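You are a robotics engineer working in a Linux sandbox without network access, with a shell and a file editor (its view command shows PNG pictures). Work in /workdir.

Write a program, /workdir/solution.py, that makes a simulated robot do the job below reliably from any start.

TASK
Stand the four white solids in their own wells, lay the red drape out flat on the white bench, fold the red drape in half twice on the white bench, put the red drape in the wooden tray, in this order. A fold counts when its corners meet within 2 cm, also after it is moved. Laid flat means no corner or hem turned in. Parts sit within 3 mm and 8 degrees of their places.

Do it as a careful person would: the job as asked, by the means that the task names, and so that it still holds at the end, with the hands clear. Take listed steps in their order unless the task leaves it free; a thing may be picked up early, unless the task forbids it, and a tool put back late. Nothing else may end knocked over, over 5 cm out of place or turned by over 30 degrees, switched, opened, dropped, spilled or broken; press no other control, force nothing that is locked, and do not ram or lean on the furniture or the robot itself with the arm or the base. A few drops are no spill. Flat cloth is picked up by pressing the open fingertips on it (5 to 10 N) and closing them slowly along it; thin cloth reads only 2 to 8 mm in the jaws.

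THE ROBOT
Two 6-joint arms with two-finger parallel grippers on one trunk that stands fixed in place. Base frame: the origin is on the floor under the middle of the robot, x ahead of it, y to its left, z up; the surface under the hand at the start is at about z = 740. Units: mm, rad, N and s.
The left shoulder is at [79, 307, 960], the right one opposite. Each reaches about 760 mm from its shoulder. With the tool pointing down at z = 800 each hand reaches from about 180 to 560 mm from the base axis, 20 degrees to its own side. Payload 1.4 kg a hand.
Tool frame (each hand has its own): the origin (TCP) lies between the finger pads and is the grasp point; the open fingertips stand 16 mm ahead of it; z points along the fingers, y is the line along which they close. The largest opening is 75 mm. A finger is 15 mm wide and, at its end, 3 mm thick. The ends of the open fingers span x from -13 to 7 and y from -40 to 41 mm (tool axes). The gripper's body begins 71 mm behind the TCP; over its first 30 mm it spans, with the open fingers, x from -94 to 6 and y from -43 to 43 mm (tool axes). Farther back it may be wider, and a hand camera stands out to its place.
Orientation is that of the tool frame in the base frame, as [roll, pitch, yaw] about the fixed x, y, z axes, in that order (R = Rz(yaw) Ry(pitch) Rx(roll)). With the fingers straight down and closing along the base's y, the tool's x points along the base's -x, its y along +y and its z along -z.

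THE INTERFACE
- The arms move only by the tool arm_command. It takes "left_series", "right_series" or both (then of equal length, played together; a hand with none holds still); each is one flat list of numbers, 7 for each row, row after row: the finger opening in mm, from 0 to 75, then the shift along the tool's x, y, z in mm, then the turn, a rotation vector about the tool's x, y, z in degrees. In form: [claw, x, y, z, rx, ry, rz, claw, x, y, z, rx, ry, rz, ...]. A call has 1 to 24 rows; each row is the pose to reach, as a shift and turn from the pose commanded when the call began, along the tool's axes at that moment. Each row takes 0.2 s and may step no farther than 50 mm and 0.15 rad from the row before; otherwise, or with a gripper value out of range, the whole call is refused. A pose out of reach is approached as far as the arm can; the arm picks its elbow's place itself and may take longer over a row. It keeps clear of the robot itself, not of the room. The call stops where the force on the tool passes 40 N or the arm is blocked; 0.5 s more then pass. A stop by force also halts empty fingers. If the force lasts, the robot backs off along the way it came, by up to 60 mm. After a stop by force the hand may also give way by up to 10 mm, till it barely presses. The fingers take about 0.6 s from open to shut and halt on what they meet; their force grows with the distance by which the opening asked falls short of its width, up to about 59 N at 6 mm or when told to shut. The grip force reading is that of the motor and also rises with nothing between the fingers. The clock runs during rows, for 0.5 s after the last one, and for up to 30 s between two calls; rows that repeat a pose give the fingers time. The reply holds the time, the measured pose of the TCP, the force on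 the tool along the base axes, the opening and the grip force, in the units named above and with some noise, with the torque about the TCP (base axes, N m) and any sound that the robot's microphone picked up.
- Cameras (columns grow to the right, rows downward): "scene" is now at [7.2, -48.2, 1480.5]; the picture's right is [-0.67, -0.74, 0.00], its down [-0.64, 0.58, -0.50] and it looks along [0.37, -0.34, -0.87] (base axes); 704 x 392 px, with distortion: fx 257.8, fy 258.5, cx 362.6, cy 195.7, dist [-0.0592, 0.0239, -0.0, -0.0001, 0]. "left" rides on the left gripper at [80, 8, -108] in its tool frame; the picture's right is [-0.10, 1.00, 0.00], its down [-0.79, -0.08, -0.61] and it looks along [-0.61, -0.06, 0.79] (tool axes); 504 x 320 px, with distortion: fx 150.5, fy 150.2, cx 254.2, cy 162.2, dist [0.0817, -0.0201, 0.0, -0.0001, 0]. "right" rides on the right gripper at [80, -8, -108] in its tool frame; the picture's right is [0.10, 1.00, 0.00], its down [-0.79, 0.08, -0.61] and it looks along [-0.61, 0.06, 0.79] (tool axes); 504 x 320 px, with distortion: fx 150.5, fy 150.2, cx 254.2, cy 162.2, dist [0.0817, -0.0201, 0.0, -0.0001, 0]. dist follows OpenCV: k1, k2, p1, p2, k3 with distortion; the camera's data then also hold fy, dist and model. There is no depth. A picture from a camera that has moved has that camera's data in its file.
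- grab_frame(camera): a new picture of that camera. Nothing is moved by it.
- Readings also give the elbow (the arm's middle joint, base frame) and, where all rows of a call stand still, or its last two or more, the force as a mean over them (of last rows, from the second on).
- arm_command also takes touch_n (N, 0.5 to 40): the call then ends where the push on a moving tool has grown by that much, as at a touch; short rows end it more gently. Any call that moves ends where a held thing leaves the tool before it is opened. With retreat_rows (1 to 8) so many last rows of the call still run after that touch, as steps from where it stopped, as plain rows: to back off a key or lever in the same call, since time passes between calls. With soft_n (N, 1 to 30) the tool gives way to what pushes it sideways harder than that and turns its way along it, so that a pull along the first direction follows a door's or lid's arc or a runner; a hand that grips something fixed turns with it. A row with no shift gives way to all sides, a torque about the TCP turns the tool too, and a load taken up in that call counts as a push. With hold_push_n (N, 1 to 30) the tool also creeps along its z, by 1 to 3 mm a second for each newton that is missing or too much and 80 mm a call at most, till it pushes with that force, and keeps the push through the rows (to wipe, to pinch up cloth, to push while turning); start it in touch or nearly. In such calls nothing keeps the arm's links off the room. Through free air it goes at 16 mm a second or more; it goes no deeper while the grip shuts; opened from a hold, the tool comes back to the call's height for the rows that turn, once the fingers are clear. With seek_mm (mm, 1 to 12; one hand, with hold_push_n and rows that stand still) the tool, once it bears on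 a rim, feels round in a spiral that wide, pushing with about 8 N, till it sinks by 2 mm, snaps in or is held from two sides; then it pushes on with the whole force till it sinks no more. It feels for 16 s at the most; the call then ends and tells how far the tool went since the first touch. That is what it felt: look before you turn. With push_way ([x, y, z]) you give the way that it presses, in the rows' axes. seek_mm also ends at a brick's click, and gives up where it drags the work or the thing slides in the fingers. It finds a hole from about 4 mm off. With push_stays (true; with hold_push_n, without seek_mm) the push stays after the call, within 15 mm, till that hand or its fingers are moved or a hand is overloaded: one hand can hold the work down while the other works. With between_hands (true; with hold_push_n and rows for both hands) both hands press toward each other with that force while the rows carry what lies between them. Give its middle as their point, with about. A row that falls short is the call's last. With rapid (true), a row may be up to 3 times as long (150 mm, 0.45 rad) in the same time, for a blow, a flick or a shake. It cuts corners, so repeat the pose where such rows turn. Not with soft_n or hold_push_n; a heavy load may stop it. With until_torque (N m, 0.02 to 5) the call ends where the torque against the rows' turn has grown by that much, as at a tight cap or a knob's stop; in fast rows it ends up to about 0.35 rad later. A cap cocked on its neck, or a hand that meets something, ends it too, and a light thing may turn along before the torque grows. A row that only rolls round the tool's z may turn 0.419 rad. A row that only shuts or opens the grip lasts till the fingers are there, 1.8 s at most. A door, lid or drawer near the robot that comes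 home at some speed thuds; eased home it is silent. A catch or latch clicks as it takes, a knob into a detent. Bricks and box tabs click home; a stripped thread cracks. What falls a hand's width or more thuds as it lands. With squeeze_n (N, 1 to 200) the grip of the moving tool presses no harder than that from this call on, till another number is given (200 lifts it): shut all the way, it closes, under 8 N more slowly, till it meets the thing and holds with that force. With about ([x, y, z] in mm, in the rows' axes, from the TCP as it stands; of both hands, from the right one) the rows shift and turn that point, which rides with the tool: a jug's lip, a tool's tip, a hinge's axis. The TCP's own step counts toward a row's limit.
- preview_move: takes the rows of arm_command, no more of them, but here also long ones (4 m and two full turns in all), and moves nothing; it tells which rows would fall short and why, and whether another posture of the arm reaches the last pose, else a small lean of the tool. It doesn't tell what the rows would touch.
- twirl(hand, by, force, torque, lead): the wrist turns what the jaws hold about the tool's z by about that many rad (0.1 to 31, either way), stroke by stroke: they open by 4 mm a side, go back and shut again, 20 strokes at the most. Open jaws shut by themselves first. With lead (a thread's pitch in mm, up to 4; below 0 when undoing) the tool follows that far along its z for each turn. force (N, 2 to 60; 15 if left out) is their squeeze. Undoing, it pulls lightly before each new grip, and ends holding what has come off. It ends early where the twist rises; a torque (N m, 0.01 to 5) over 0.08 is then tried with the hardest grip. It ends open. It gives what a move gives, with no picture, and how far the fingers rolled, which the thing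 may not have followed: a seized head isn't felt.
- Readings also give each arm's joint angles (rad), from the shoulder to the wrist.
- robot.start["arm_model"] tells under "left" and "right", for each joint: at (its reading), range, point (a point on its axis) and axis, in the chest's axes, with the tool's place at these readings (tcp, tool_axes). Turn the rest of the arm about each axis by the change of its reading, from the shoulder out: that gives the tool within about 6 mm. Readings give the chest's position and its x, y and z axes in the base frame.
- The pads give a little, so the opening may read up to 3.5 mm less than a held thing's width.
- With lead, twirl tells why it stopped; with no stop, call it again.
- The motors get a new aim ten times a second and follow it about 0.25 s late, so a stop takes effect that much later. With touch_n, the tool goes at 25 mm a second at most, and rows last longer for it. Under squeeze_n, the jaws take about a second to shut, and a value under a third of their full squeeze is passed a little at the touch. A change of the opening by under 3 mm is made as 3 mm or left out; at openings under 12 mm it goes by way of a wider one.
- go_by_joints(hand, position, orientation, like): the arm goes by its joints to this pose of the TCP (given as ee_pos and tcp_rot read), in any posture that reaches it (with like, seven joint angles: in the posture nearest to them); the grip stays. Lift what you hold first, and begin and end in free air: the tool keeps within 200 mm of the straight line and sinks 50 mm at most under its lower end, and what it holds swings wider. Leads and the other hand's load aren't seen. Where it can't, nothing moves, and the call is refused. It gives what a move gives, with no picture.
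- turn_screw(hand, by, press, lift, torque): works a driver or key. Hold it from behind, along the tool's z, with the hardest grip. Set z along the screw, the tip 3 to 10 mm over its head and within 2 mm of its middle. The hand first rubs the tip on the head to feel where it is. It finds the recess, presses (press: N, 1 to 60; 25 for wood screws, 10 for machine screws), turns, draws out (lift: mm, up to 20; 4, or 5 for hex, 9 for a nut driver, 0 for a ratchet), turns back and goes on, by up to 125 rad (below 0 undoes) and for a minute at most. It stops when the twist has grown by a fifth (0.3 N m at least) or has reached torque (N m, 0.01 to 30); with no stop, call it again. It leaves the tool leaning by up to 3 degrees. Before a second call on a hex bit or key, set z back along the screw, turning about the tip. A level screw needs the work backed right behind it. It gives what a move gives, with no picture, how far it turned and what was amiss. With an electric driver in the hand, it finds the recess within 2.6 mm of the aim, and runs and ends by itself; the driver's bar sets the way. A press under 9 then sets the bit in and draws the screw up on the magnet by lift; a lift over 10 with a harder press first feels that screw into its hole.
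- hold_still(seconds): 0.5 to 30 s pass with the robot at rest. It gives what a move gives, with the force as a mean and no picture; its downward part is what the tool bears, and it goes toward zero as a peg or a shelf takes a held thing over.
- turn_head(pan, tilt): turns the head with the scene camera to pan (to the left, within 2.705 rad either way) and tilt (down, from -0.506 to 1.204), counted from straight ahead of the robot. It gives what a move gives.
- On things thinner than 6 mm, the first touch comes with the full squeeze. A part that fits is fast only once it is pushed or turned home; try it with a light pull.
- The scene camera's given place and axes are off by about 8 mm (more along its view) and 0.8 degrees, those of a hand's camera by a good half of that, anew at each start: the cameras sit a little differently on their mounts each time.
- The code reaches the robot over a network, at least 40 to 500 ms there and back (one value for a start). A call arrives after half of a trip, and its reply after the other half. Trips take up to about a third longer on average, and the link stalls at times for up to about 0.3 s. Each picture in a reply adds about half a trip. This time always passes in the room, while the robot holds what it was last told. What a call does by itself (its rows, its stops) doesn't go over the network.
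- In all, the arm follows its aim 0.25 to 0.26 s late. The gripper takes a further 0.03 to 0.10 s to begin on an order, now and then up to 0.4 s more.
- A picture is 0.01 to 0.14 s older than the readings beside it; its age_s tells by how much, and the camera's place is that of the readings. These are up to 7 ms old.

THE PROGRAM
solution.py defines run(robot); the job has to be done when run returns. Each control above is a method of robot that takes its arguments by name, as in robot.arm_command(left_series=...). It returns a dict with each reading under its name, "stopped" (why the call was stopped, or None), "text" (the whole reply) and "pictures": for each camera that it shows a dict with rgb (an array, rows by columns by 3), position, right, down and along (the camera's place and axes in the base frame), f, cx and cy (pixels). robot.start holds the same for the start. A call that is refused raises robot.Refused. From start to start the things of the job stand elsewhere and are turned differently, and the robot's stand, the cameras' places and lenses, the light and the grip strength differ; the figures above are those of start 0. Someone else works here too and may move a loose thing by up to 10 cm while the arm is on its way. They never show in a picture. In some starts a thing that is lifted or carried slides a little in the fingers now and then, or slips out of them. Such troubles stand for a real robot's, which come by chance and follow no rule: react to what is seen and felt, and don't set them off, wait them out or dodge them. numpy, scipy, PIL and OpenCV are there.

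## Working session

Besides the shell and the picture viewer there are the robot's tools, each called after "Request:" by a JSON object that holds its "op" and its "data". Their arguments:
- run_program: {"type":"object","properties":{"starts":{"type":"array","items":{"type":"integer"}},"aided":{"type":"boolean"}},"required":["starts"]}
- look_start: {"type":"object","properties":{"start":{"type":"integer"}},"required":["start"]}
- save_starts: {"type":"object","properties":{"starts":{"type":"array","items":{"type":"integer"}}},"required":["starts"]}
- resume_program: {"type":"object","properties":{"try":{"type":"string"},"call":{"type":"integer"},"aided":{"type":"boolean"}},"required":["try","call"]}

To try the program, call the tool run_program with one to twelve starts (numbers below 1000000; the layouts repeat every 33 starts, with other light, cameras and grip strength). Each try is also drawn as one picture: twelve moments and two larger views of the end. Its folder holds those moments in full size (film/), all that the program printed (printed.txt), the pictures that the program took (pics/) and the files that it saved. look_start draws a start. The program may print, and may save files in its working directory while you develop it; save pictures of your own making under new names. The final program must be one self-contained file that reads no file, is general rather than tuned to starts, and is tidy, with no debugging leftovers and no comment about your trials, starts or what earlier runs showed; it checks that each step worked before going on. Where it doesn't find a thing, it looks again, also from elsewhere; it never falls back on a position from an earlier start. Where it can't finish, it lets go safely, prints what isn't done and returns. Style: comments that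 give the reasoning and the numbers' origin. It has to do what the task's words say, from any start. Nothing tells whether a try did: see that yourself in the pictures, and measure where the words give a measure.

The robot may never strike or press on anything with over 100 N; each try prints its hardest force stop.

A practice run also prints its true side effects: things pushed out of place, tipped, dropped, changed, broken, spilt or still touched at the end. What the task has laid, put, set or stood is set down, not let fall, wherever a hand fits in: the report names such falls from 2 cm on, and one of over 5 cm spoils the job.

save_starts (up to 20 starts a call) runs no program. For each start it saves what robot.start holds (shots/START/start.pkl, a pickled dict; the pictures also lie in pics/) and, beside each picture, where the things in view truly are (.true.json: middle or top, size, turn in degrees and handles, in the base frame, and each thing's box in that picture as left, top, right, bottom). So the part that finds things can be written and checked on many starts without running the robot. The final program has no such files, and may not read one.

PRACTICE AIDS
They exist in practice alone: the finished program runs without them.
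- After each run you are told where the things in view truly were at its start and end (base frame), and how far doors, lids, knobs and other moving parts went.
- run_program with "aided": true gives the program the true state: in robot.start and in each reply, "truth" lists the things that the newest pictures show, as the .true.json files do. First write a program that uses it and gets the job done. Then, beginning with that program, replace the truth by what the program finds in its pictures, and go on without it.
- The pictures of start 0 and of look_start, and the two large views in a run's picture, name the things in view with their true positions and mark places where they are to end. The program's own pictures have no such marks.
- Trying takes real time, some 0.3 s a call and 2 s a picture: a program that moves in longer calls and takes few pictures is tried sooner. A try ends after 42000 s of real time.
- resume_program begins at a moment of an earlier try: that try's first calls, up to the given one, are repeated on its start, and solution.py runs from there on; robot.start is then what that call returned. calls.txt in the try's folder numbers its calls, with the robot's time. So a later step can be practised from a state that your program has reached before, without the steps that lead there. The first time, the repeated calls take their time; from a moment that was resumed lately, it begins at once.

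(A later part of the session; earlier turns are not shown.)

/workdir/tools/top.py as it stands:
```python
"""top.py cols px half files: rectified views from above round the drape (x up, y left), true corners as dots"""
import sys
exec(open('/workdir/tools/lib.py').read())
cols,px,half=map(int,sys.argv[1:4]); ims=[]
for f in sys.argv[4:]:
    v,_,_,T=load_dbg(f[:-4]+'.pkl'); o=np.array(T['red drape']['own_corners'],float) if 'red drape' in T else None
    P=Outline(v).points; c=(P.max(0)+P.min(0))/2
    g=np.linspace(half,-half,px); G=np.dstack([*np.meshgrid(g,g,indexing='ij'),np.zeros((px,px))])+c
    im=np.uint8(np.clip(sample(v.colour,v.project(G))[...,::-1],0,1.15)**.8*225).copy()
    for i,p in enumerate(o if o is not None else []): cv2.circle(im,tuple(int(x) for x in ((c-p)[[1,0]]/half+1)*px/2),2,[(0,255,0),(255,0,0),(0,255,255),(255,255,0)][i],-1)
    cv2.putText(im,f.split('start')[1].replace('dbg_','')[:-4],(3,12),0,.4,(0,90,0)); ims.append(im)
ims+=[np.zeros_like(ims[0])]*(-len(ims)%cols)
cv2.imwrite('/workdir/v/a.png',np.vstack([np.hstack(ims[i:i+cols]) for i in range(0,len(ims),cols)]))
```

View /workdir/v/a.png

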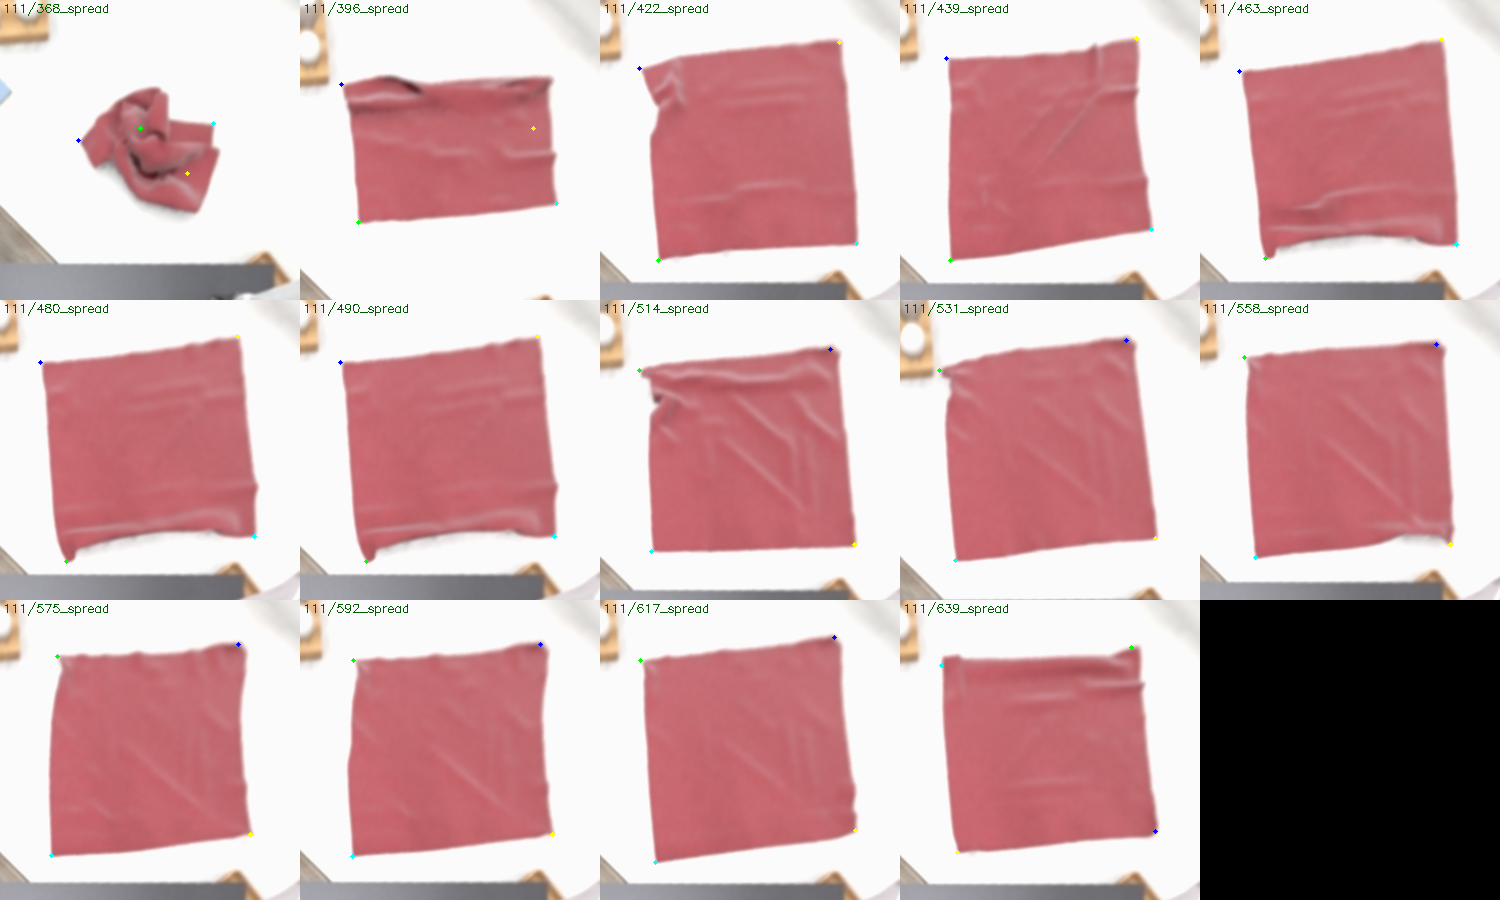

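```bash
cd /workdir && python3 tools/top.py 5 300 290 runs/081_start110/dbg*spread.pkl; sed -n '/SEATED/,$p' runs/081_start110/log.txt | grep "DRAPE\|agreem\|stretch\|widths\|anew\|set " | sed 's/array//g; s/\. / /g; s/\.\]/]/g; s/  */ /g; s/DRAPE spread.*open//; s/agreement ....//' | cut -c1-100 | tr '\n' ' ' | sed 's/real [0-9]*/\n/g'
```

```text
 0.21 top 809.0 call 185 
   left [440.4 357.3] [46 -5] 0.62   right [367.1 219.6] [61 40] 0.50  widths [2, 2.2] call 197  stretch 298 268  0.49 top 781.0 call 212 
   left [495.1 324.5] [48 0] 0.63   right [389.8 149.2] [59 30] 0.57  widths [1.6, 1.6] call 224  stretch 281 262  0.57 top 784.0 call 242 
   left [293.7 261.6] [-60 0] 0.62   right [375.5 -4.8] [101 5] 0.62  widths [1.8, 2] call 253  stretch 345 324  0.68 top 774.0 call 265 
   left [335.9 335.9] [81 0] 0.60   right [370.5 53 ] [92 0] 0.63  widths [1.8, 2] call 277  stretch 312 296  0.73 top 774.0 call 287 
   left [289.1 316.6] [-65 0] 0.61   right [376.7 46.6] [103 0] 0.62  widths [1.6, 2.2] call 299  stretch 424 396  0.68 top 777.0 call 314 
   left [636.9 326.1] [ 4 40] 0.49   right [346.6 232.1] [64 40] 0.45  widths [1.6, 0.9] call 326 Taking the drape anew: the drape has slipped from the fingers.  0.29 top 782.0 call 347 
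   left [388.4 299.4] [ 68 -10] 0.60   right [382.1 137.3] [82 25] 0.58  widths [0, 1.8] call 362  widths [2.3] call 367  stretch 299 275  0.38 top 777.0 call 382 
   left [646.2 312.1] [28 35] 0.53   right [401 167.1] [40 35] 0.53  widths [2.3, 2.5] call 394  stretch 412 390  0.4 top 778.0 call 408 
   left [424.9 153.2] [-44 10] 0.63   right [545.2 1.6] [-0 30] 0.48  widths [0, 2.3] call 420  widths [1.6] call 426  stretch 318 299  0.52 top 772.0 call 440 
   left [345.7 294 ] [-86 5] 0.60   right [405.1 126.7] [107 25] 0.56  widths [1.4, 2] call 452  stretch 221 201  0.32 top 789.0 call 463 
   left [621.3 232.4] [-2 35] 0.53   right [403 178.9] [48 35] 0.50  widths [1.6, 2.3] call 475  stretch 275 244  0.65 top 780.0 call 486 
   left [342.4 304.4] [84 0] 0.60   right [364.7 10.9] [95 0] 0.63  widths [1.8, 2] call 498  stretch 366 346  0.59 top 792.0 call 510 
   left [400.1 336.6] [74 0] 0.62   right [323.3 40.9] [77 0] 0.64  widths [2, 1.6] call 522  stretch 327 312  0.71 top 773.0 call 532 
   left [340.9 330.6] [58 0] 0.60   right [326.3 56 ] [74 0] 0.64  widths [2.2, 2.2] call 544  stretch 322 293 
```

View /workdir/v/a.png

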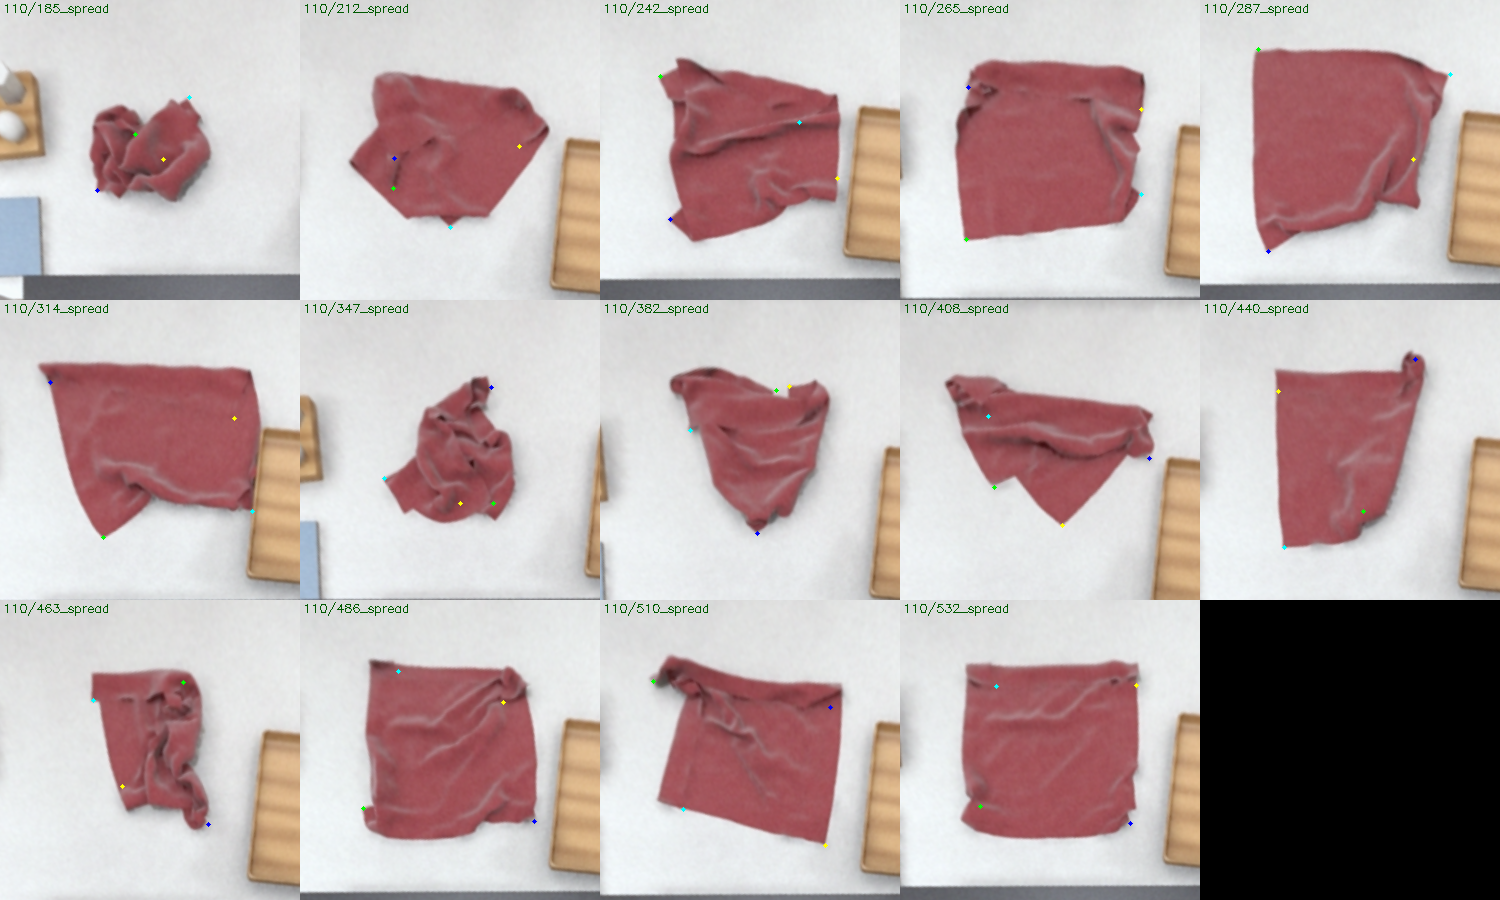

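```bash
cd /workdir && wc -l src/*.py
```

```text
    78 src/00_head.py
   124 src/10_kin.py
   308 src/20_motion.py
   150 src/30_view.py
   189 src/35_body.py
   117 src/40_calib.py
   164 src/45_find_solids.py
   288 src/50_cell.py
   314 src/60_solids.py
    86 src/65_room.py
   119 src/70_see_drape.py
   373 src/75_hands.py
   165 src/80_spread.py
   106 src/85_fold.py
    63 src/88_stow.py
    79 src/90_job.py
    74 src/x_dev.py
     7 src/x_full.py
    12 src/x_job.py
    31 src/x_run.py
  2847 total
```

```bash
cd /workdir && cat src/80_spread.py
```

```text
# ------------------------------------------------------- spreading the drape

ROUNDS = 45  # of laying and stroking together
HANG = DRAPE - 28          # how much of the drape hangs from a pinched edge
PLEATED_HANG = DRAPE - 64  # and from a pleated hem


def near_hem(sheet):
    """The left and the right end of the side of a prism that faces the robot."""
    return sheet.place(sheet.corners[1:3])


def is_flat(quad):
    """The cloth is springy, so whatever is turned in takes 20 mm or more from the outline."""
    return (quad.outline.area > 0.945 * DRAPE ** 2 and quad.lengths.min() > DRAPE - 27
            and quad.blunt.max() < 12 and quad.waves.max() < 14)


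class Spreading:
    """The second step: from a heap to a flat square.

    Two tips of the outline are lifted, pulled apart and drawn over the bench.
    That brings out more of the true corners each time, till two neighbours are held.
    """

    def __init__(self, hands):
        self.cell, self.hands, self.site = hands.cell, hands, None
        self.last_held = []  # where the hands let go
        self.missed = []     # where they have got no hold since then
        self.stroked = []    # and where they have stroked over the hem

    def run(self):
        cell, hands = self.cell, self.hands
        for _ in range(ROUNDS):
            view, site = cell.glance(), self.site
            self.site = clear_site(cell, site)
            quad = Quad(Outline(view if self.site is site else cell.glance()), self.site.yaw)
            drape("spread"); keep(cell, site=(self.site.p, self.site.R)); show(quad.outline.view, [], "spread", [quad.outline.points])  # dev
            try:
                if self.smooth(quad):
                    continue
                if is_flat(quad):
                    return
                grips, turn = self.choose(quad.outline)
                self.missed += [grip.pinch.inner for grip in grips]
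                self.take(grips, quad.outline)
                self.stroked = []
                self.lay(turn) if len(grips) == 2 else self.trail(*grips)
                self.missed = []
            except Failed as trouble:
                print(f"Taking the drape anew: {trouble}.")
                hands.give_up(self.site)
        raise Failed("the drape would not lie flat")

    def smooth(self, quad):
        """Stroke out over the worst flaw of a drape that lies nearly flat; tells whether that was done.

        Flaws are where it falls short of the square over its best side. The far corners count in
        any case: they have been pinched, and from the head a corner that stands up looks flat.
        """
        outline = quad.outline
        best = (abs(quad.lengths - DRAPE) + quad.waves + quad.blunt + np.roll(quad.blunt, -1)).argmin()
        square = SHEET.at(quad.middles[best] - DRAPE / 2 * quad.out[best], rz(heading(quad.out[best])))
        flaws = []
        for side, along in itertools.product(np.arange(4) * np.pi / 2, (-0.5, 0.0, 0.5, 1.0)):
            p = square.place(rz(side) @ [DRAPE / 2, along * DRAPE / 2, 0])
            way = square.R @ level(side + (along == 1) * np.pi / 4)
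            lack, is_new = max(0.0, outline.lack(p)), all(norm(p - old) > 50 for old in self.stroked)
            # What is turned in farther than this, or is tucked under, needs the drape laid anew.
            if lack > (85 if is_new else 40):
                return False
            if is_new and (lack > 16 or along == 1 and way @ self.site.R[:, 0] > 0):
                flaws.append((lack, p, way))
        print("   flaws", *[(round(lack), p[:2].round()) for lack, p, way in flaws])  # dev
        for lack, p, way in sorted(flaws, key=first, reverse=True):
            self.stroked.append(p)
            if self.hands.stroke(outline, p - max(80, 2 * lack + 35) * way, p + 12 * way):
                return True
        return False

    def promise(self, tip):
        """A factor that makes a tip the less worth trying, the more often it has been tried in vain."""
        return 0.3 ** sum(norm(tip.p - p) < 60 for p in self.missed)

    def pairs(self, outline):
        """Pairs of tips, anticlockwise, by how likely they are to be the ends of one hem."""
        pairs = []
        for a, b in itertools.permutations(outline.tips(), 2):
            span, way = norm(b.p - a.p), unit(b.p - a.p)
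            edge = outline.run(a.index, (b.index - a.index) % len(outline.points) * OUTLINE_STEP)
            bulge = np.cross(edge - a.p, way)[:, 2]
            straight = 1 / (1 + (bulge.max() / 20) ** 2 + (bulge.min() / 40) ** 2)
            merit = (a.cornerness + 0.2) * (b.cornerness + 0.2) * straight * min(span / DRAPE, 2 - span / DRAPE) ** 2
            # The same grips would only give the same shape again.
            if self.last_held and cdist([a.p, b.p], self.last_held).min(1).max() < 70:
                merit *= 0.1 + 0.5 * a.cornerness * b.cornerness
            merit *= self.promise(a) * self.promise(b)
            if span > 170 and len(edge) < 0.55 * len(outline.points):
                pairs.append((merit * self.cell.chance.uniform(0.7, 1), a, b))
        return sorted(pairs, key=first, reverse=True)

    def choose(self, outline):
        """Grips for both hands and the turn that lines them up with the site; failing that, one grip."""
        best = 0.0, None
        for merit, a, b in self.pairs(outline)[:12]:
            across = np.cross(UP, unit(b.p - a.p))
            is_hem = abs(norm(b.p - a.p) - DRAPE) < 25 and min(a.cornerness, b.cornerness) > 0.1
            for tips in ((a, b), (b, a)):
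                turn = wrap(self.site.yaw + np.pi / 2 - heading(tips[0].p - tips[1].p))
                if merit < best[0] or abs(turn) > 1.9:
                    continue
                grips, share = is_hem and tips[0] is a and self.hands.hem_pair((a.p, b.p), near_hem(self.site)), 1.0
                if not grips:
                    grips = self.hands.pair(*(tip_pinches(tip.p, tip.hems, across) for tip in tips))
                    # Fingers that close along the lifted edge curl the hems beside it.
                    share = 0.5 * np.prod([0.3 + 0.7 * (g.pinch.way @ across) ** 4 for g in grips]) if grips else 0
                print("  pair %.3f %.2f" % (merit, share), [(t.p[:2].round().tolist(), round(float(t.cornerness), 2), is_corner(t.p)) for t in tips])  # dev
                best = max(best, (merit * share * (1 - 0.15 * turn ** 2), grips, turn), key=first)
        if best[1]:
            return best[1:]
        for tip in sorted(outline.tips(), reverse=True,
                          key=lambda tip: self.promise(tip) * (tip.cornerness + self.cell.chance.uniform(0, 0.5))):
            grips = self.hands.grips(self.cell.nearest_arm(tip.p), tip_pinches(tip.p, tip.hems, np.zeros(3)))
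            if grips:
                return grips[:1], 0.0
        raise Failed("no part of the drape is within reach")

    def take(self, grips, outline):
        """Pinch; a hand that gets nothing tries again farther in, as a raised tip looks farther out than it is."""
        hands = self.hands
        hands.approach(grips, outline)
        hands.pinch(grips)
        for grip in grips:
            if grip.arm.width < EMPTY:
                deeper = type(grip.pinch)(grip.pinch.inner + 15 * grip.pinch.way, grip.pinch.way)
                hands.pinch([Grip(grip.arm, deeper, grip.yaw, grip.lean)])
                if grip.arm.width < EMPTY:
                    raise Moved("the fingers got no cloth")

    def lay(self, turn):
        """Lift the drape clear, pull it taut and draw it over the bench.

        A pleated hem is drawn toward the robot, so that it lands with the same face up. Anything
        else is drawn away, so that the free corners come to lie near, where they are easy to pleat.
        """
        cell, hands, site = self.cell, self.hands, self.site
        pleated = isinstance(hands.held[cell.left].pinch, Pleat)
        hang, span = PLEATED_HANG if pleated else HANG, norm(fingertips(cell.left.pose) - fingertips(cell.right.pose))
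        hands.raise_both(120, rest=0)
        hands.carry(hands.abreast(site, span, (40 if pleated else -40, hang + 45)), rz(turn), step=35)
        span = hands.stretch(560)
        hands.carry(hands.abreast(site, span, (200 if pleated else -190, hang + 22)), rest=6)
        if pleated:
            hands.set_down(near_hem(site), (hang - 47, hang - 20), (10, 45))
        else:
            hands.carry(hands.abreast(site, min(span, DRAPE), (-130, hang - 20), (135, 40), (150, 25)), step=28)
            hands.release(site.R[:, 0])
        self.last_held = [at_height(fingertips(arm.goal), BENCH_Z) for arm in cell.arms]

    def trail(self, grip):
        """With one hand, string the drape out across the site, where both hands get at it."""
        side, self.last_held = -SIDE[grip.arm.hand], []
        way = self.site.place(np.array([[0, -60 * side, HANG], [0, 170 * side, 20]]))
        self.hands.carry({grip.arm: [fingertips(grip.arm.goal) + 200 * UP, *way]}, step=20)
        self.hands.release(side * self.site.R[:, 1])
```

```bash
cd /workdir && cat src/75_hands.py
```

```text
# -------------------------------------------------------- handling the drape

FINGERTIP = np.array([0.0, 0.0, TIP])
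TIP_HALF = 7.0  # half the length of a fingertip's end
PRESS = 7.0  # N
EMPTY = 0.6  # shut fingers read 0 mm, with one layer between them 1.4 mm or more


class Pinch:
    """Where the two fingertips come down: the inner one on the cloth, where it stays, and the
    outer one on the bench beside it, from where it shoves the edge against the other."""

    span = 58.0
    tipped = 0.033  # rad; the outer finger stands 2 mm lower, so that no edge gets under it
    drift = 0.5     # the share of the span by which the hand moves as it shuts

    def __init__(self, inner, way, merit=0.0):
        self.inner, self.way, self.merit = at_height(inner, BENCH_Z), way, merit
        self.p, self.outer = self.inner - self.span / 2 * way, self.inner - self.span * way
        self.yaw = heading(way) + np.pi / 2


class Pleat(Pinch):
    """A pinch with both fingertips on the cloth.

    The cloth keeps the crease of a pinch, so that an edge stays turned in after it.
    A pleat, though, can be drawn flat again by the fingers that made it.
    """

    span, tipped = 56.0, 0.0  # a wider one leaves a second fold outside the fingers
    margin = 16.0  # from the hems to the outer fingertip, which may land 8 mm off
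    depth = span + margin


class DrawnPleat(Pleat):
    """The fingers open wider than they began, to draw the pleat taut."""

    span = 70.0


class Dab(Pinch):
    """Shut fingertips that only press on the cloth."""

    span, tipped = 0.0, 0.0


class Comb(Dab):
    """Fingertips a little apart that hold the cloth down or stroke over it."""

    span = 24.0


def hem_pleats(left, right):
    """Pleats at both ends of a hem, as seen from outside the cloth."""
    along = unit(right - left)
    inward = np.cross(UP, along)
    return [Pleat(end + Pleat.margin * way + Pleat.depth * inward, inward) for end, way in ((left, along), (right, -along))]


def tip_pinches(point, hems, across, bite=20.0):
    """Ways to pinch a tip of the cloth; it hangs best from fingers that close across the lifted edge."""
    middle = unit(hems[0] + hems[1])
    # From here on the cloth is wide enough for a fingertip that is a few millimetres off.
    base = point + min(14 / norm(np.cross(middle, hems[0])), 30) * middle
    ways = [rz(skew) @ middle for skew in np.radians(np.arange(-45, 46, 15))]
    return [Pinch(base + bite * way, way, 0.2 * way @ across) for way in ways]


class Grip:
    """A way for an arm to stand on a pinch."""

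    def __init__(self, arm, pinch, yaw, lean):
        self.arm, self.pinch, self.yaw, self.lean = arm, pinch, yaw, lean
        self.R = turn_matrix(pinch.tipped * np.cross(pinch.way, UP)) @ tool_turn(yaw, lean)
        self.facing = np.sign(self.R[:, 1] @ pinch.way)  # which of the fingers is the inner one
        self.merit = pinch.merit - 0.3 * lean ** 2
        self.q = arm.joints(*self.pose())

    def pose(self, height=0.0, shut=False):
        """The tool's pose with the lowest corners of its fingertips so high over the bench."""
        lowest = FINGERTIP - [TIP_HALF * np.clip(8 * self.R[2, 0], -1, 1), 0, 0]
        middle = self.pinch.p + shut * self.pinch.drift * self.pinch.span * self.pinch.way - self.R @ FINGERTIP
        return at_height(middle, BENCH_Z + height - self.R[2] @ lowest), self.R


def resampled(points, count):
    """So many points at even steps along a broken line, its first point left out."""
    return spread_over(points, count, np.cumsum(np.append(0, norm(np.diff(points, axis=0)) + 1e-6)))


def give_way(wishes, tilts, obstacles=()):
    """Tilt hands about their fingertips ({arm: (place, turn)}) no more than reach, obstacles and each other demand.

    The search begins at tilts, a rotation vector for each hand. Gives the new
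    tilts, the joint angles by hand, and by how much the worst margin falls short.
    """
    def poses(x):
        turns = [turn_matrix(tilt) @ R for tilt, (_, R) in zip(x.reshape(-1, 3), wishes.values())]
        return {arm: (tip - R @ FINGERTIP, R) for R, (arm, (tip, _)) in zip(turns, wishes.items())}

    def joints(x):
        return {arm.hand: arm.joints(*pose) for arm, pose in poses(x).items()}

    def lacks(x):
        margins = [arm.leeways(*pose) - 0.1 for arm, pose in poses(x).items()]
        for p, R in poses(x).values():
            balls = OPEN_HAND[BEHIND_FINGERS]
            margins += [[(thing.gap(p + balls[:, :3] @ R.T) - balls[:, 3] - 12).min() / 100] for thing in obstacles]
        if len(wishes) == 2:
            margins.append([(arms_gap(**joints(x)) - ARMS_APART) / 150])
        return np.maximum(-np.concatenate(margins), 0)

    def residuals(x):
        # A twist about the vertical wrinkles the cloth more than a tilt does.
        return np.concatenate([x * np.tile([1, 1, 1.5], len(wishes)), 0.7 * (x - tilts), 15 * lacks(x)])

    if tilts.any() or lacks(tilts).any():
        tilts = least_squares(lambda x: residuals(x - 1), tilts + 1, diff_step=2e-3, ftol=1e-2, xtol=1e-3,
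                              x_scale=0.1, max_nfev=25).x.round(3) - 1
    return tilts, joints(tilts), lacks(tilts).max()


def fingertips(pose):
    return pose[0] + pose[1] @ FINGERTIP


class Hands:
    """Pinching, carrying and releasing cloth."""

    def __init__(self, cell):
        self.cell = cell
        self.held = {}     # the grip of each arm that holds cloth
        self.bearing = {}  # the turn that is wished for its hand
        self.tilt = {}     # and how that has given way
        self.landed = {}   # where its inner finger truly came down

    def obstacles(self):
        """What the hands must keep clear of; of the tray, only its walls."""
        tray = self.cell.tray
        walls = [TRAY_WALL.at(tray.place(136 * level(side)), tray.R @ rz(side)) for side in np.arange(4) * np.pi / 2]
        return walls + [thing for thing in self.cell.obstacles(but=SHEET) if thing is not tray]

    def grips(self, arm, pinches):
        """The grips of an arm on any of the pinches that are within its reach, the best first."""
        grips, obstacles, balls = [], self.obstacles(), hand_balls(pinches[0].span)
        balls = balls[balls[:, 2] < 0]  # the fingertips are meant to touch the bench
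        pinches = [pinch for pinch in pinches if min(
            thing.gap(np.linspace(pinch.outer, pinch.inner, 4) + 6 * UP).min() for thing in obstacles) > 15]
        for pinch, flip in itertools.product(pinches, (0, np.pi)):
            azimuth = heading(pinch.p - arm.shoulder)
            for lean in LEANS:
                grip = Grip(arm, pinch, azimuth + wrap(pinch.yaw + flip - azimuth), lean)
                ease = self.cell.ease(arm, *grip.pose(), balls, obstacles)
                grip.merit += min(ease, 0.45) - 0.03 * abs(grip.yaw - azimuth)
                grips += [grip] * bool(ease > 0.05)
        return sorted(grips, key=lambda grip: -grip.merit)

    def pair(self, for_left, for_right, suits=bool):
        """The best grips of both hands, on their choices of pinches, that keep the arms apart, or None."""
        lefts = list(filter(suits, self.grips(self.cell.left, for_left)))
        pairs = itertools.product(lefts, lefts and filter(suits, self.grips(self.cell.right, for_right)))
        for pair in sorted(pairs, key=lambda pair: -pair[0].merit - pair[1].merit)[:8000]:
            if (arms_gap(pair[0].q, pair[1].q) > ARMS_APART
                    and arms_gap(*(grip.arm.joints(*grip.pose(LIFT)) for grip in pair)) > ARMS_APART):
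                return pair
        return None

    def hem_pair(self, ends, goals):
        """Grips on the ends of a hem with which it can be set down again at goals, or None."""
        landings = {(arm, grip.facing) for arm, pleat in zip(self.cell.arms, hem_pleats(*goals))
                    for grip in self.grips(arm, [pleat])}
        return self.pair(*zip(hem_pleats(*ends)), lambda grip: (grip.arm, grip.facing) in landings)

    def approach(self, grips, outline):
        """Bring the hands over their pinches, and see that the drape still lies as in outline."""
        cell = self.cell
        cell.travel_all({grip.arm: grip.pose(LIFT) for grip in grips}, claw=grips[0].pinch.span, rest=0)
        cell.play({grip.arm: grip.arm.line(*grip.pose(40), 20) for grip in grips})
        for grip in grips:
            view = cell.look(grip.arm)
            share = outline.agreement(view, grip.pinch.p)
            if share < 0.7 or grip.pinch.drift == 0: show(view, [], "approach", [outline.points, grip.pinch.p, grip.pinch.inner])  # dev
            print("   agreement %.2f" % share, grip.arm.hand, grip.pinch.inner[:2], np.degrees([grip.yaw, grip.lean]).round(), "%.2f" % grip.merit)  # dev
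            if share < 0.7:
                raise Moved("the drape no longer lies where it was seen")

    def press(self, grips, force):
        """Set the fingertips down and press them on."""
        cell, arms = self.cell, [grip.arm for grip in grips]
        cell.play({grip.arm: grip.arm.line(*grip.pose(30), 20, rows=3) for grip in grips}, claw=grips[0].pinch.span)
        cell.settle(arms, tries=2)
        cell.play({grip.arm: grip.arm.line(*grip.pose(8), 6) for grip in grips}, rest=0)
        if any(arm.pose[0][2] > arm.goal[0][2] + 13 for arm in arms):
            raise Moved("a finger has landed on something")
        if grips[0].pinch.drift == 0: print("   hover", *[arm.pose[0] - arm.goal[0] for arm in arms])  # dev
        cell.play({grip.arm: grip.arm.line(*grip.pose(), rows=4) for grip in grips}, push=-force * UP)
        for grip in grips:
            self.bearing[grip.arm], self.tilt[grip.arm] = grip.R, np.zeros(3)

    def pinch(self, grips, rows=10):
        """Press the open fingertips down, close them slowly and lift them a little."""
        cell, arms = self.cell, [grip.arm for grip in grips]
        self.press(grips, PRESS)
        for arm in arms: print("   pressed", arm.hand, arm.pose[0] - arm.goal[0], arm.force)  # dev
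        for grip in grips:
            self.held[grip.arm] = grip
            self.landed[grip.arm] = at_height(fingertips(grip.arm.pose) + grip.pinch.inner - grip.pinch.p, BENCH_Z)
        cell.play({grip.arm: grip.arm.line(*grip.pose(shut=True), rows=rows) for grip in grips},
                  push=-PRESS * UP, claw=0.0)
        for arm in arms: print("   shut", arm.hand, arm.pose[0] - arm.goal[0], arm.force)  # dev
        cell.play({grip.arm: grip.arm.line(*grip.pose(15, shut=True), 7) for grip in grips})
        print("   widths", [arm.width for arm in arms], "call", SPY[0].calls)  # dev

    def take(self, grips, outline):
        self.approach(grips, outline)
        self.pinch(grips)
        if any(grip.arm.width < EMPTY for grip in grips):
            raise Moved("the fingers got no cloth")

    def carry(self, ways, turn=np.eye(3), step=25.0, **options):
        """Take the fingertips along broken lines ({arm: points}) while the hands turn by a matrix.

        Cloth doesn't mind a twist, so the hands give way as far as the arms need it.
        """
        lines, vector = [[fingertips(arm.goal), *points] for arm, points in ways.items()], turn_vector(turn)
        count = int(max(150 * norm(vector), *(norm(np.diff(line, axis=0)).sum() for line in lines)) / step) + 1
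        tilts, rows = np.concatenate([self.tilt[arm] for arm in ways]), []
        worst = 0  # dev
        for t, *places in zip(np.arange(1, count + 1) / count, *(resampled(line, count) for line in lines)):
            near = [thing for thing in self.cell.obstacles(but=SHEET) if thing.gap(np.array(places)).min() < 180]
            tilts, joints, lack = give_way(
                {arm: (p, turn_matrix(t * vector) @ self.bearing[arm]) for arm, p in zip(ways, places)}, tilts, near)
            worst = max(worst, lack)  # dev
            if lack > 0.2:
                print("   lack %.2f" % lack, places, np.degrees(tilts).round())  # dev
                raise Failed("the hands cannot carry the drape that way")
            rows.append(joints)
        if worst > 0.02 or abs(tilts).max() > 0.5: print("   lack %.2f" % worst, np.degrees(tilts).round())  # dev
        for arm, tilt in zip(ways, tilts.reshape(-1, 3)):
            self.tilt[arm], self.bearing[arm] = tilt, turn @ self.bearing[arm]
        self.cell.play({arm: [row[arm.hand] for row in rows] for arm in ways}, **options)
        if any(arm.claw == 0 and arm.width < EMPTY for arm in self.held):
            raise Failed("the drape has slipped from the fingers")

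    def slide(self, quad, goal):
        """Press on both ends of the folded drape and turn it on the bench, till its left end lies along goal's x."""
        cell, reach, yaw = self.cell, 125.0, heading(quad.middles[0] - quad.middles[2])
        grips = self.pair(*([Dab(quad.p + side * reach * level(yaw), level(way)) for way in np.arange(4) * np.pi / 4]
                            for side in (1, -1)))
        if not grips:
            raise Failed("the hands cannot both reach the folded drape")
        self.approach(grips, quad.outline)
        self.press(grips, 2)
        # The hands part a little, lest they push up a ridge.
        self.carry({arm: [at_height(quad.p + t * (goal.p - quad.p), BENCH_Z + 2)
                          + side * (reach + 4 * t) * level(yaw + t * (goal.yaw - yaw)) for t in np.linspace(0, 1, 9)[1:]]
                    for arm, side in zip(cell.arms, (1, -1))}, rz(goal.yaw - yaw), step=12, push=-2 * UP)
        print("   slid", *[(arm.pose[0] - arm.goal[0], arm.force) for arm in cell.arms])  # dev
        self.raise_both(LIFT)

    def raise_both(self, height, rest=2):
        self.carry({arm: [fingertips(arm.goal) + height * UP] for arm in self.cell.arms}, step=16, rest=rest)

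    def stroke(self, outline, start, end):
        """Hold the drape down with one hand and stroke over it with the other; tells whether they reach."""
        cell, way = self.cell, unit(end - start)

        def combs(places, skews=(-0.5, 0.0, 0.5)):
            ways = [rz(np.pi / 2 + skew) @ way for skew in skews]
            return [Comb(p + Comb.span / 2 * across, across) for p in places for across in ways]

        def kind(grip):
            return grip.pinch.yaw, grip.facing, grip.lean

        holds = combs([p for p in start - np.outer((130, 190, 250, 310), way) if outline.lack(p) < -25],
                      np.arange(4) * np.pi / 4)
        for arm, other in itertools.permutations(sorted(cell.arms, key=lambda arm: norm(end - arm.shoulder))):
            kinds, choices = set(map(kind, self.grips(arm, combs([end])))), {arm: combs([start]), other: holds}
            grips = holds and kinds and self.pair(choices[cell.left], choices[cell.right],
                                                  lambda grip: grip.arm is other or kind(grip) in kinds)
            if grips:
                self.approach(grips, outline)
                self.press(grips, 1.5)
                cell.stay([other], 2, push=-9 * UP, rest=1)
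                self.carry({arm: [fingertips(arm.goal) + end - start]}, step=10, push=-1.5 * UP)
                print("   stroked", *[(a.pose[0] - a.goal[0], a.force) for a in (arm, other)])  # dev
                self.carry({arm: [fingertips(arm.goal) + 25 * UP]}, rest=0)
                self.raise_both(LIFT, rest=0)
                return True
        return False

    def abreast(self, frame, span, *stations):
        """Ways for both hands, span apart, through stations (x, z) of a frame."""
        return {arm: [frame.place(np.array([x, side * span / 2, z])) for x, z in stations]
                for arm, side in zip(self.cell.arms, (1, -1))}

    def set_down(self, ends, *stations):
        """Lay the ends of a pleated hem at these places, coming through stations (so far short, so high).

        The fingertips are pressed down and opened, which draws the pleats out.
        """
        cell, pleats = self.cell, []
        for arm, pleat in zip(cell.arms, hem_pleats(*ends)):
            taken = self.held[arm].pinch
            off = rz(pleat.yaw - taken.yaw) @ (self.landed[arm] - taken.inner)
            pleats.append([DrawnPleat(pleat.inner + off, pleat.way)])
        grips = self.pair(*pleats, lambda grip: grip.facing == self.held[grip.arm].facing)
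        if not grips:
            raise Failed("the hem cannot be set down there")
        self.carry({grip.arm: [grip.pinch.inner + short * grip.pinch.way + z * UP for short, z in stations]
                    for grip in grips}, step=20, rest=0)
        cell.play({grip.arm: grip.arm.line(*grip.pose(12, shut=True), 12, rows=2) for grip in grips})
        cell.settle(cell.arms)
        cell.play({grip.arm: grip.arm.line(*grip.pose(shut=True), rows=4) for grip in grips}, push=-5 * UP)
        print("   set", *[g.arm.pose[0] - g.arm.goal[0] for g in grips], np.degrees([g.lean for g in grips]))  # dev
        cell.play({grip.arm: grip.arm.line(*grip.pose(), rows=10) for grip in grips}, push=-5 * UP, claw=DrawnPleat.span)
        print("   opened", *[g.arm.pose[0] - g.arm.goal[0] for g in grips])  # dev
        cell.play({grip.arm: grip.arm.line(*grip.pose(LIFT), 15) for grip in grips}, rest=0)
        self.held = {}

    def release(self, toward, opening=50.0, comb=()):
        """Open toward one side only, so that the finger that bears on the cloth doesn't drag it, and rise.

        The pinched hem stands up between the fingers and would topple back. To comb it flat,
        the fingertips first pass points that are given from where they are, with heights over the bench.
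        """
        paths, ways, middle = {}, {}, np.mean([arm.goal[0] for arm in self.held], 0)
        for arm in self.held:
            p, R = arm.goal
            out = opening / 2 * R[:, 1] * np.sign(R[:, 1] @ (toward + 0.5 * unit(p - middle)))
            shift = out + 2 * max(0.0, -out[2]) * UP
            paths[arm] = arm.line(p + shift, rows=5)
            foot = at_height(fingertips((p + shift, R)), BENCH_Z + abs(out[2]) + TIP_HALF * abs(R[2, 0]))
            ways[arm] = [fingertips((p + shift, R))] + [foot + point for point in comb]
        self.cell.play(paths, claw=opening)
        self.carry({arm: way + [way[-1] + LIFT * UP] for arm, way in ways.items()}, step=10)
        self.held = {}

    def give_up(self, site):
        """After a mishap: lower what is still held onto the site, and get the hands clear."""
        cell = self.cell
        self.held = {arm: grip for arm, grip in self.held.items() if arm.claw == 0 and arm.width > EMPTY}
        idle = [arm for arm in cell.arms if arm not in self.held]
        try:
            if idle:
                cell.let_go(idle, Pinch.span)
                cell.park(idle)
            if self.held:
                tips = {arm: fingertips(arm.goal) for arm in self.held}
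                middle = np.mean(list(tips.values()), 0)
                # Cloth that hangs is drawn out over the site; cloth that lies is left there.
                way = [at_height(middle, BENCH_Z + 20)]
                if middle[2] > CLEAR_Z:
                    way = site.place(np.array([[-60, 0, middle[2] - BENCH_Z], [130, 0, 20]]))
                self.carry({arm: tip - middle + np.array(way) for arm, tip in tips.items()}, step=20)
                self.release(site.R[:, 0])
        except Failed as trouble:
            print(f"Letting go where the hands are: {trouble}.")
            cell.back_off(cell.arms)
            cell.let_go(cell.arms, Pinch.span)
            self.held = {}

    def stretch(self, most):
        """Draw the hands apart till the cloth between them is taut; gives their distance."""
        left, right = arms = self.cell.arms
        while True:
            ends = [fingertips(arm.goal) for arm in arms]
            asked, span = norm(ends[0] - ends[1]), norm(fingertips(left.pose) - fingertips(right.pose))
            if asked - span > 14 or asked > most:
                print("   stretch %.0f %.0f" % (asked, span))  # dev
                return span
            out = 12 * unit(ends[0] - ends[1])
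            self.carry({left: [ends[0] + out], right: [ends[1] - out]})
```

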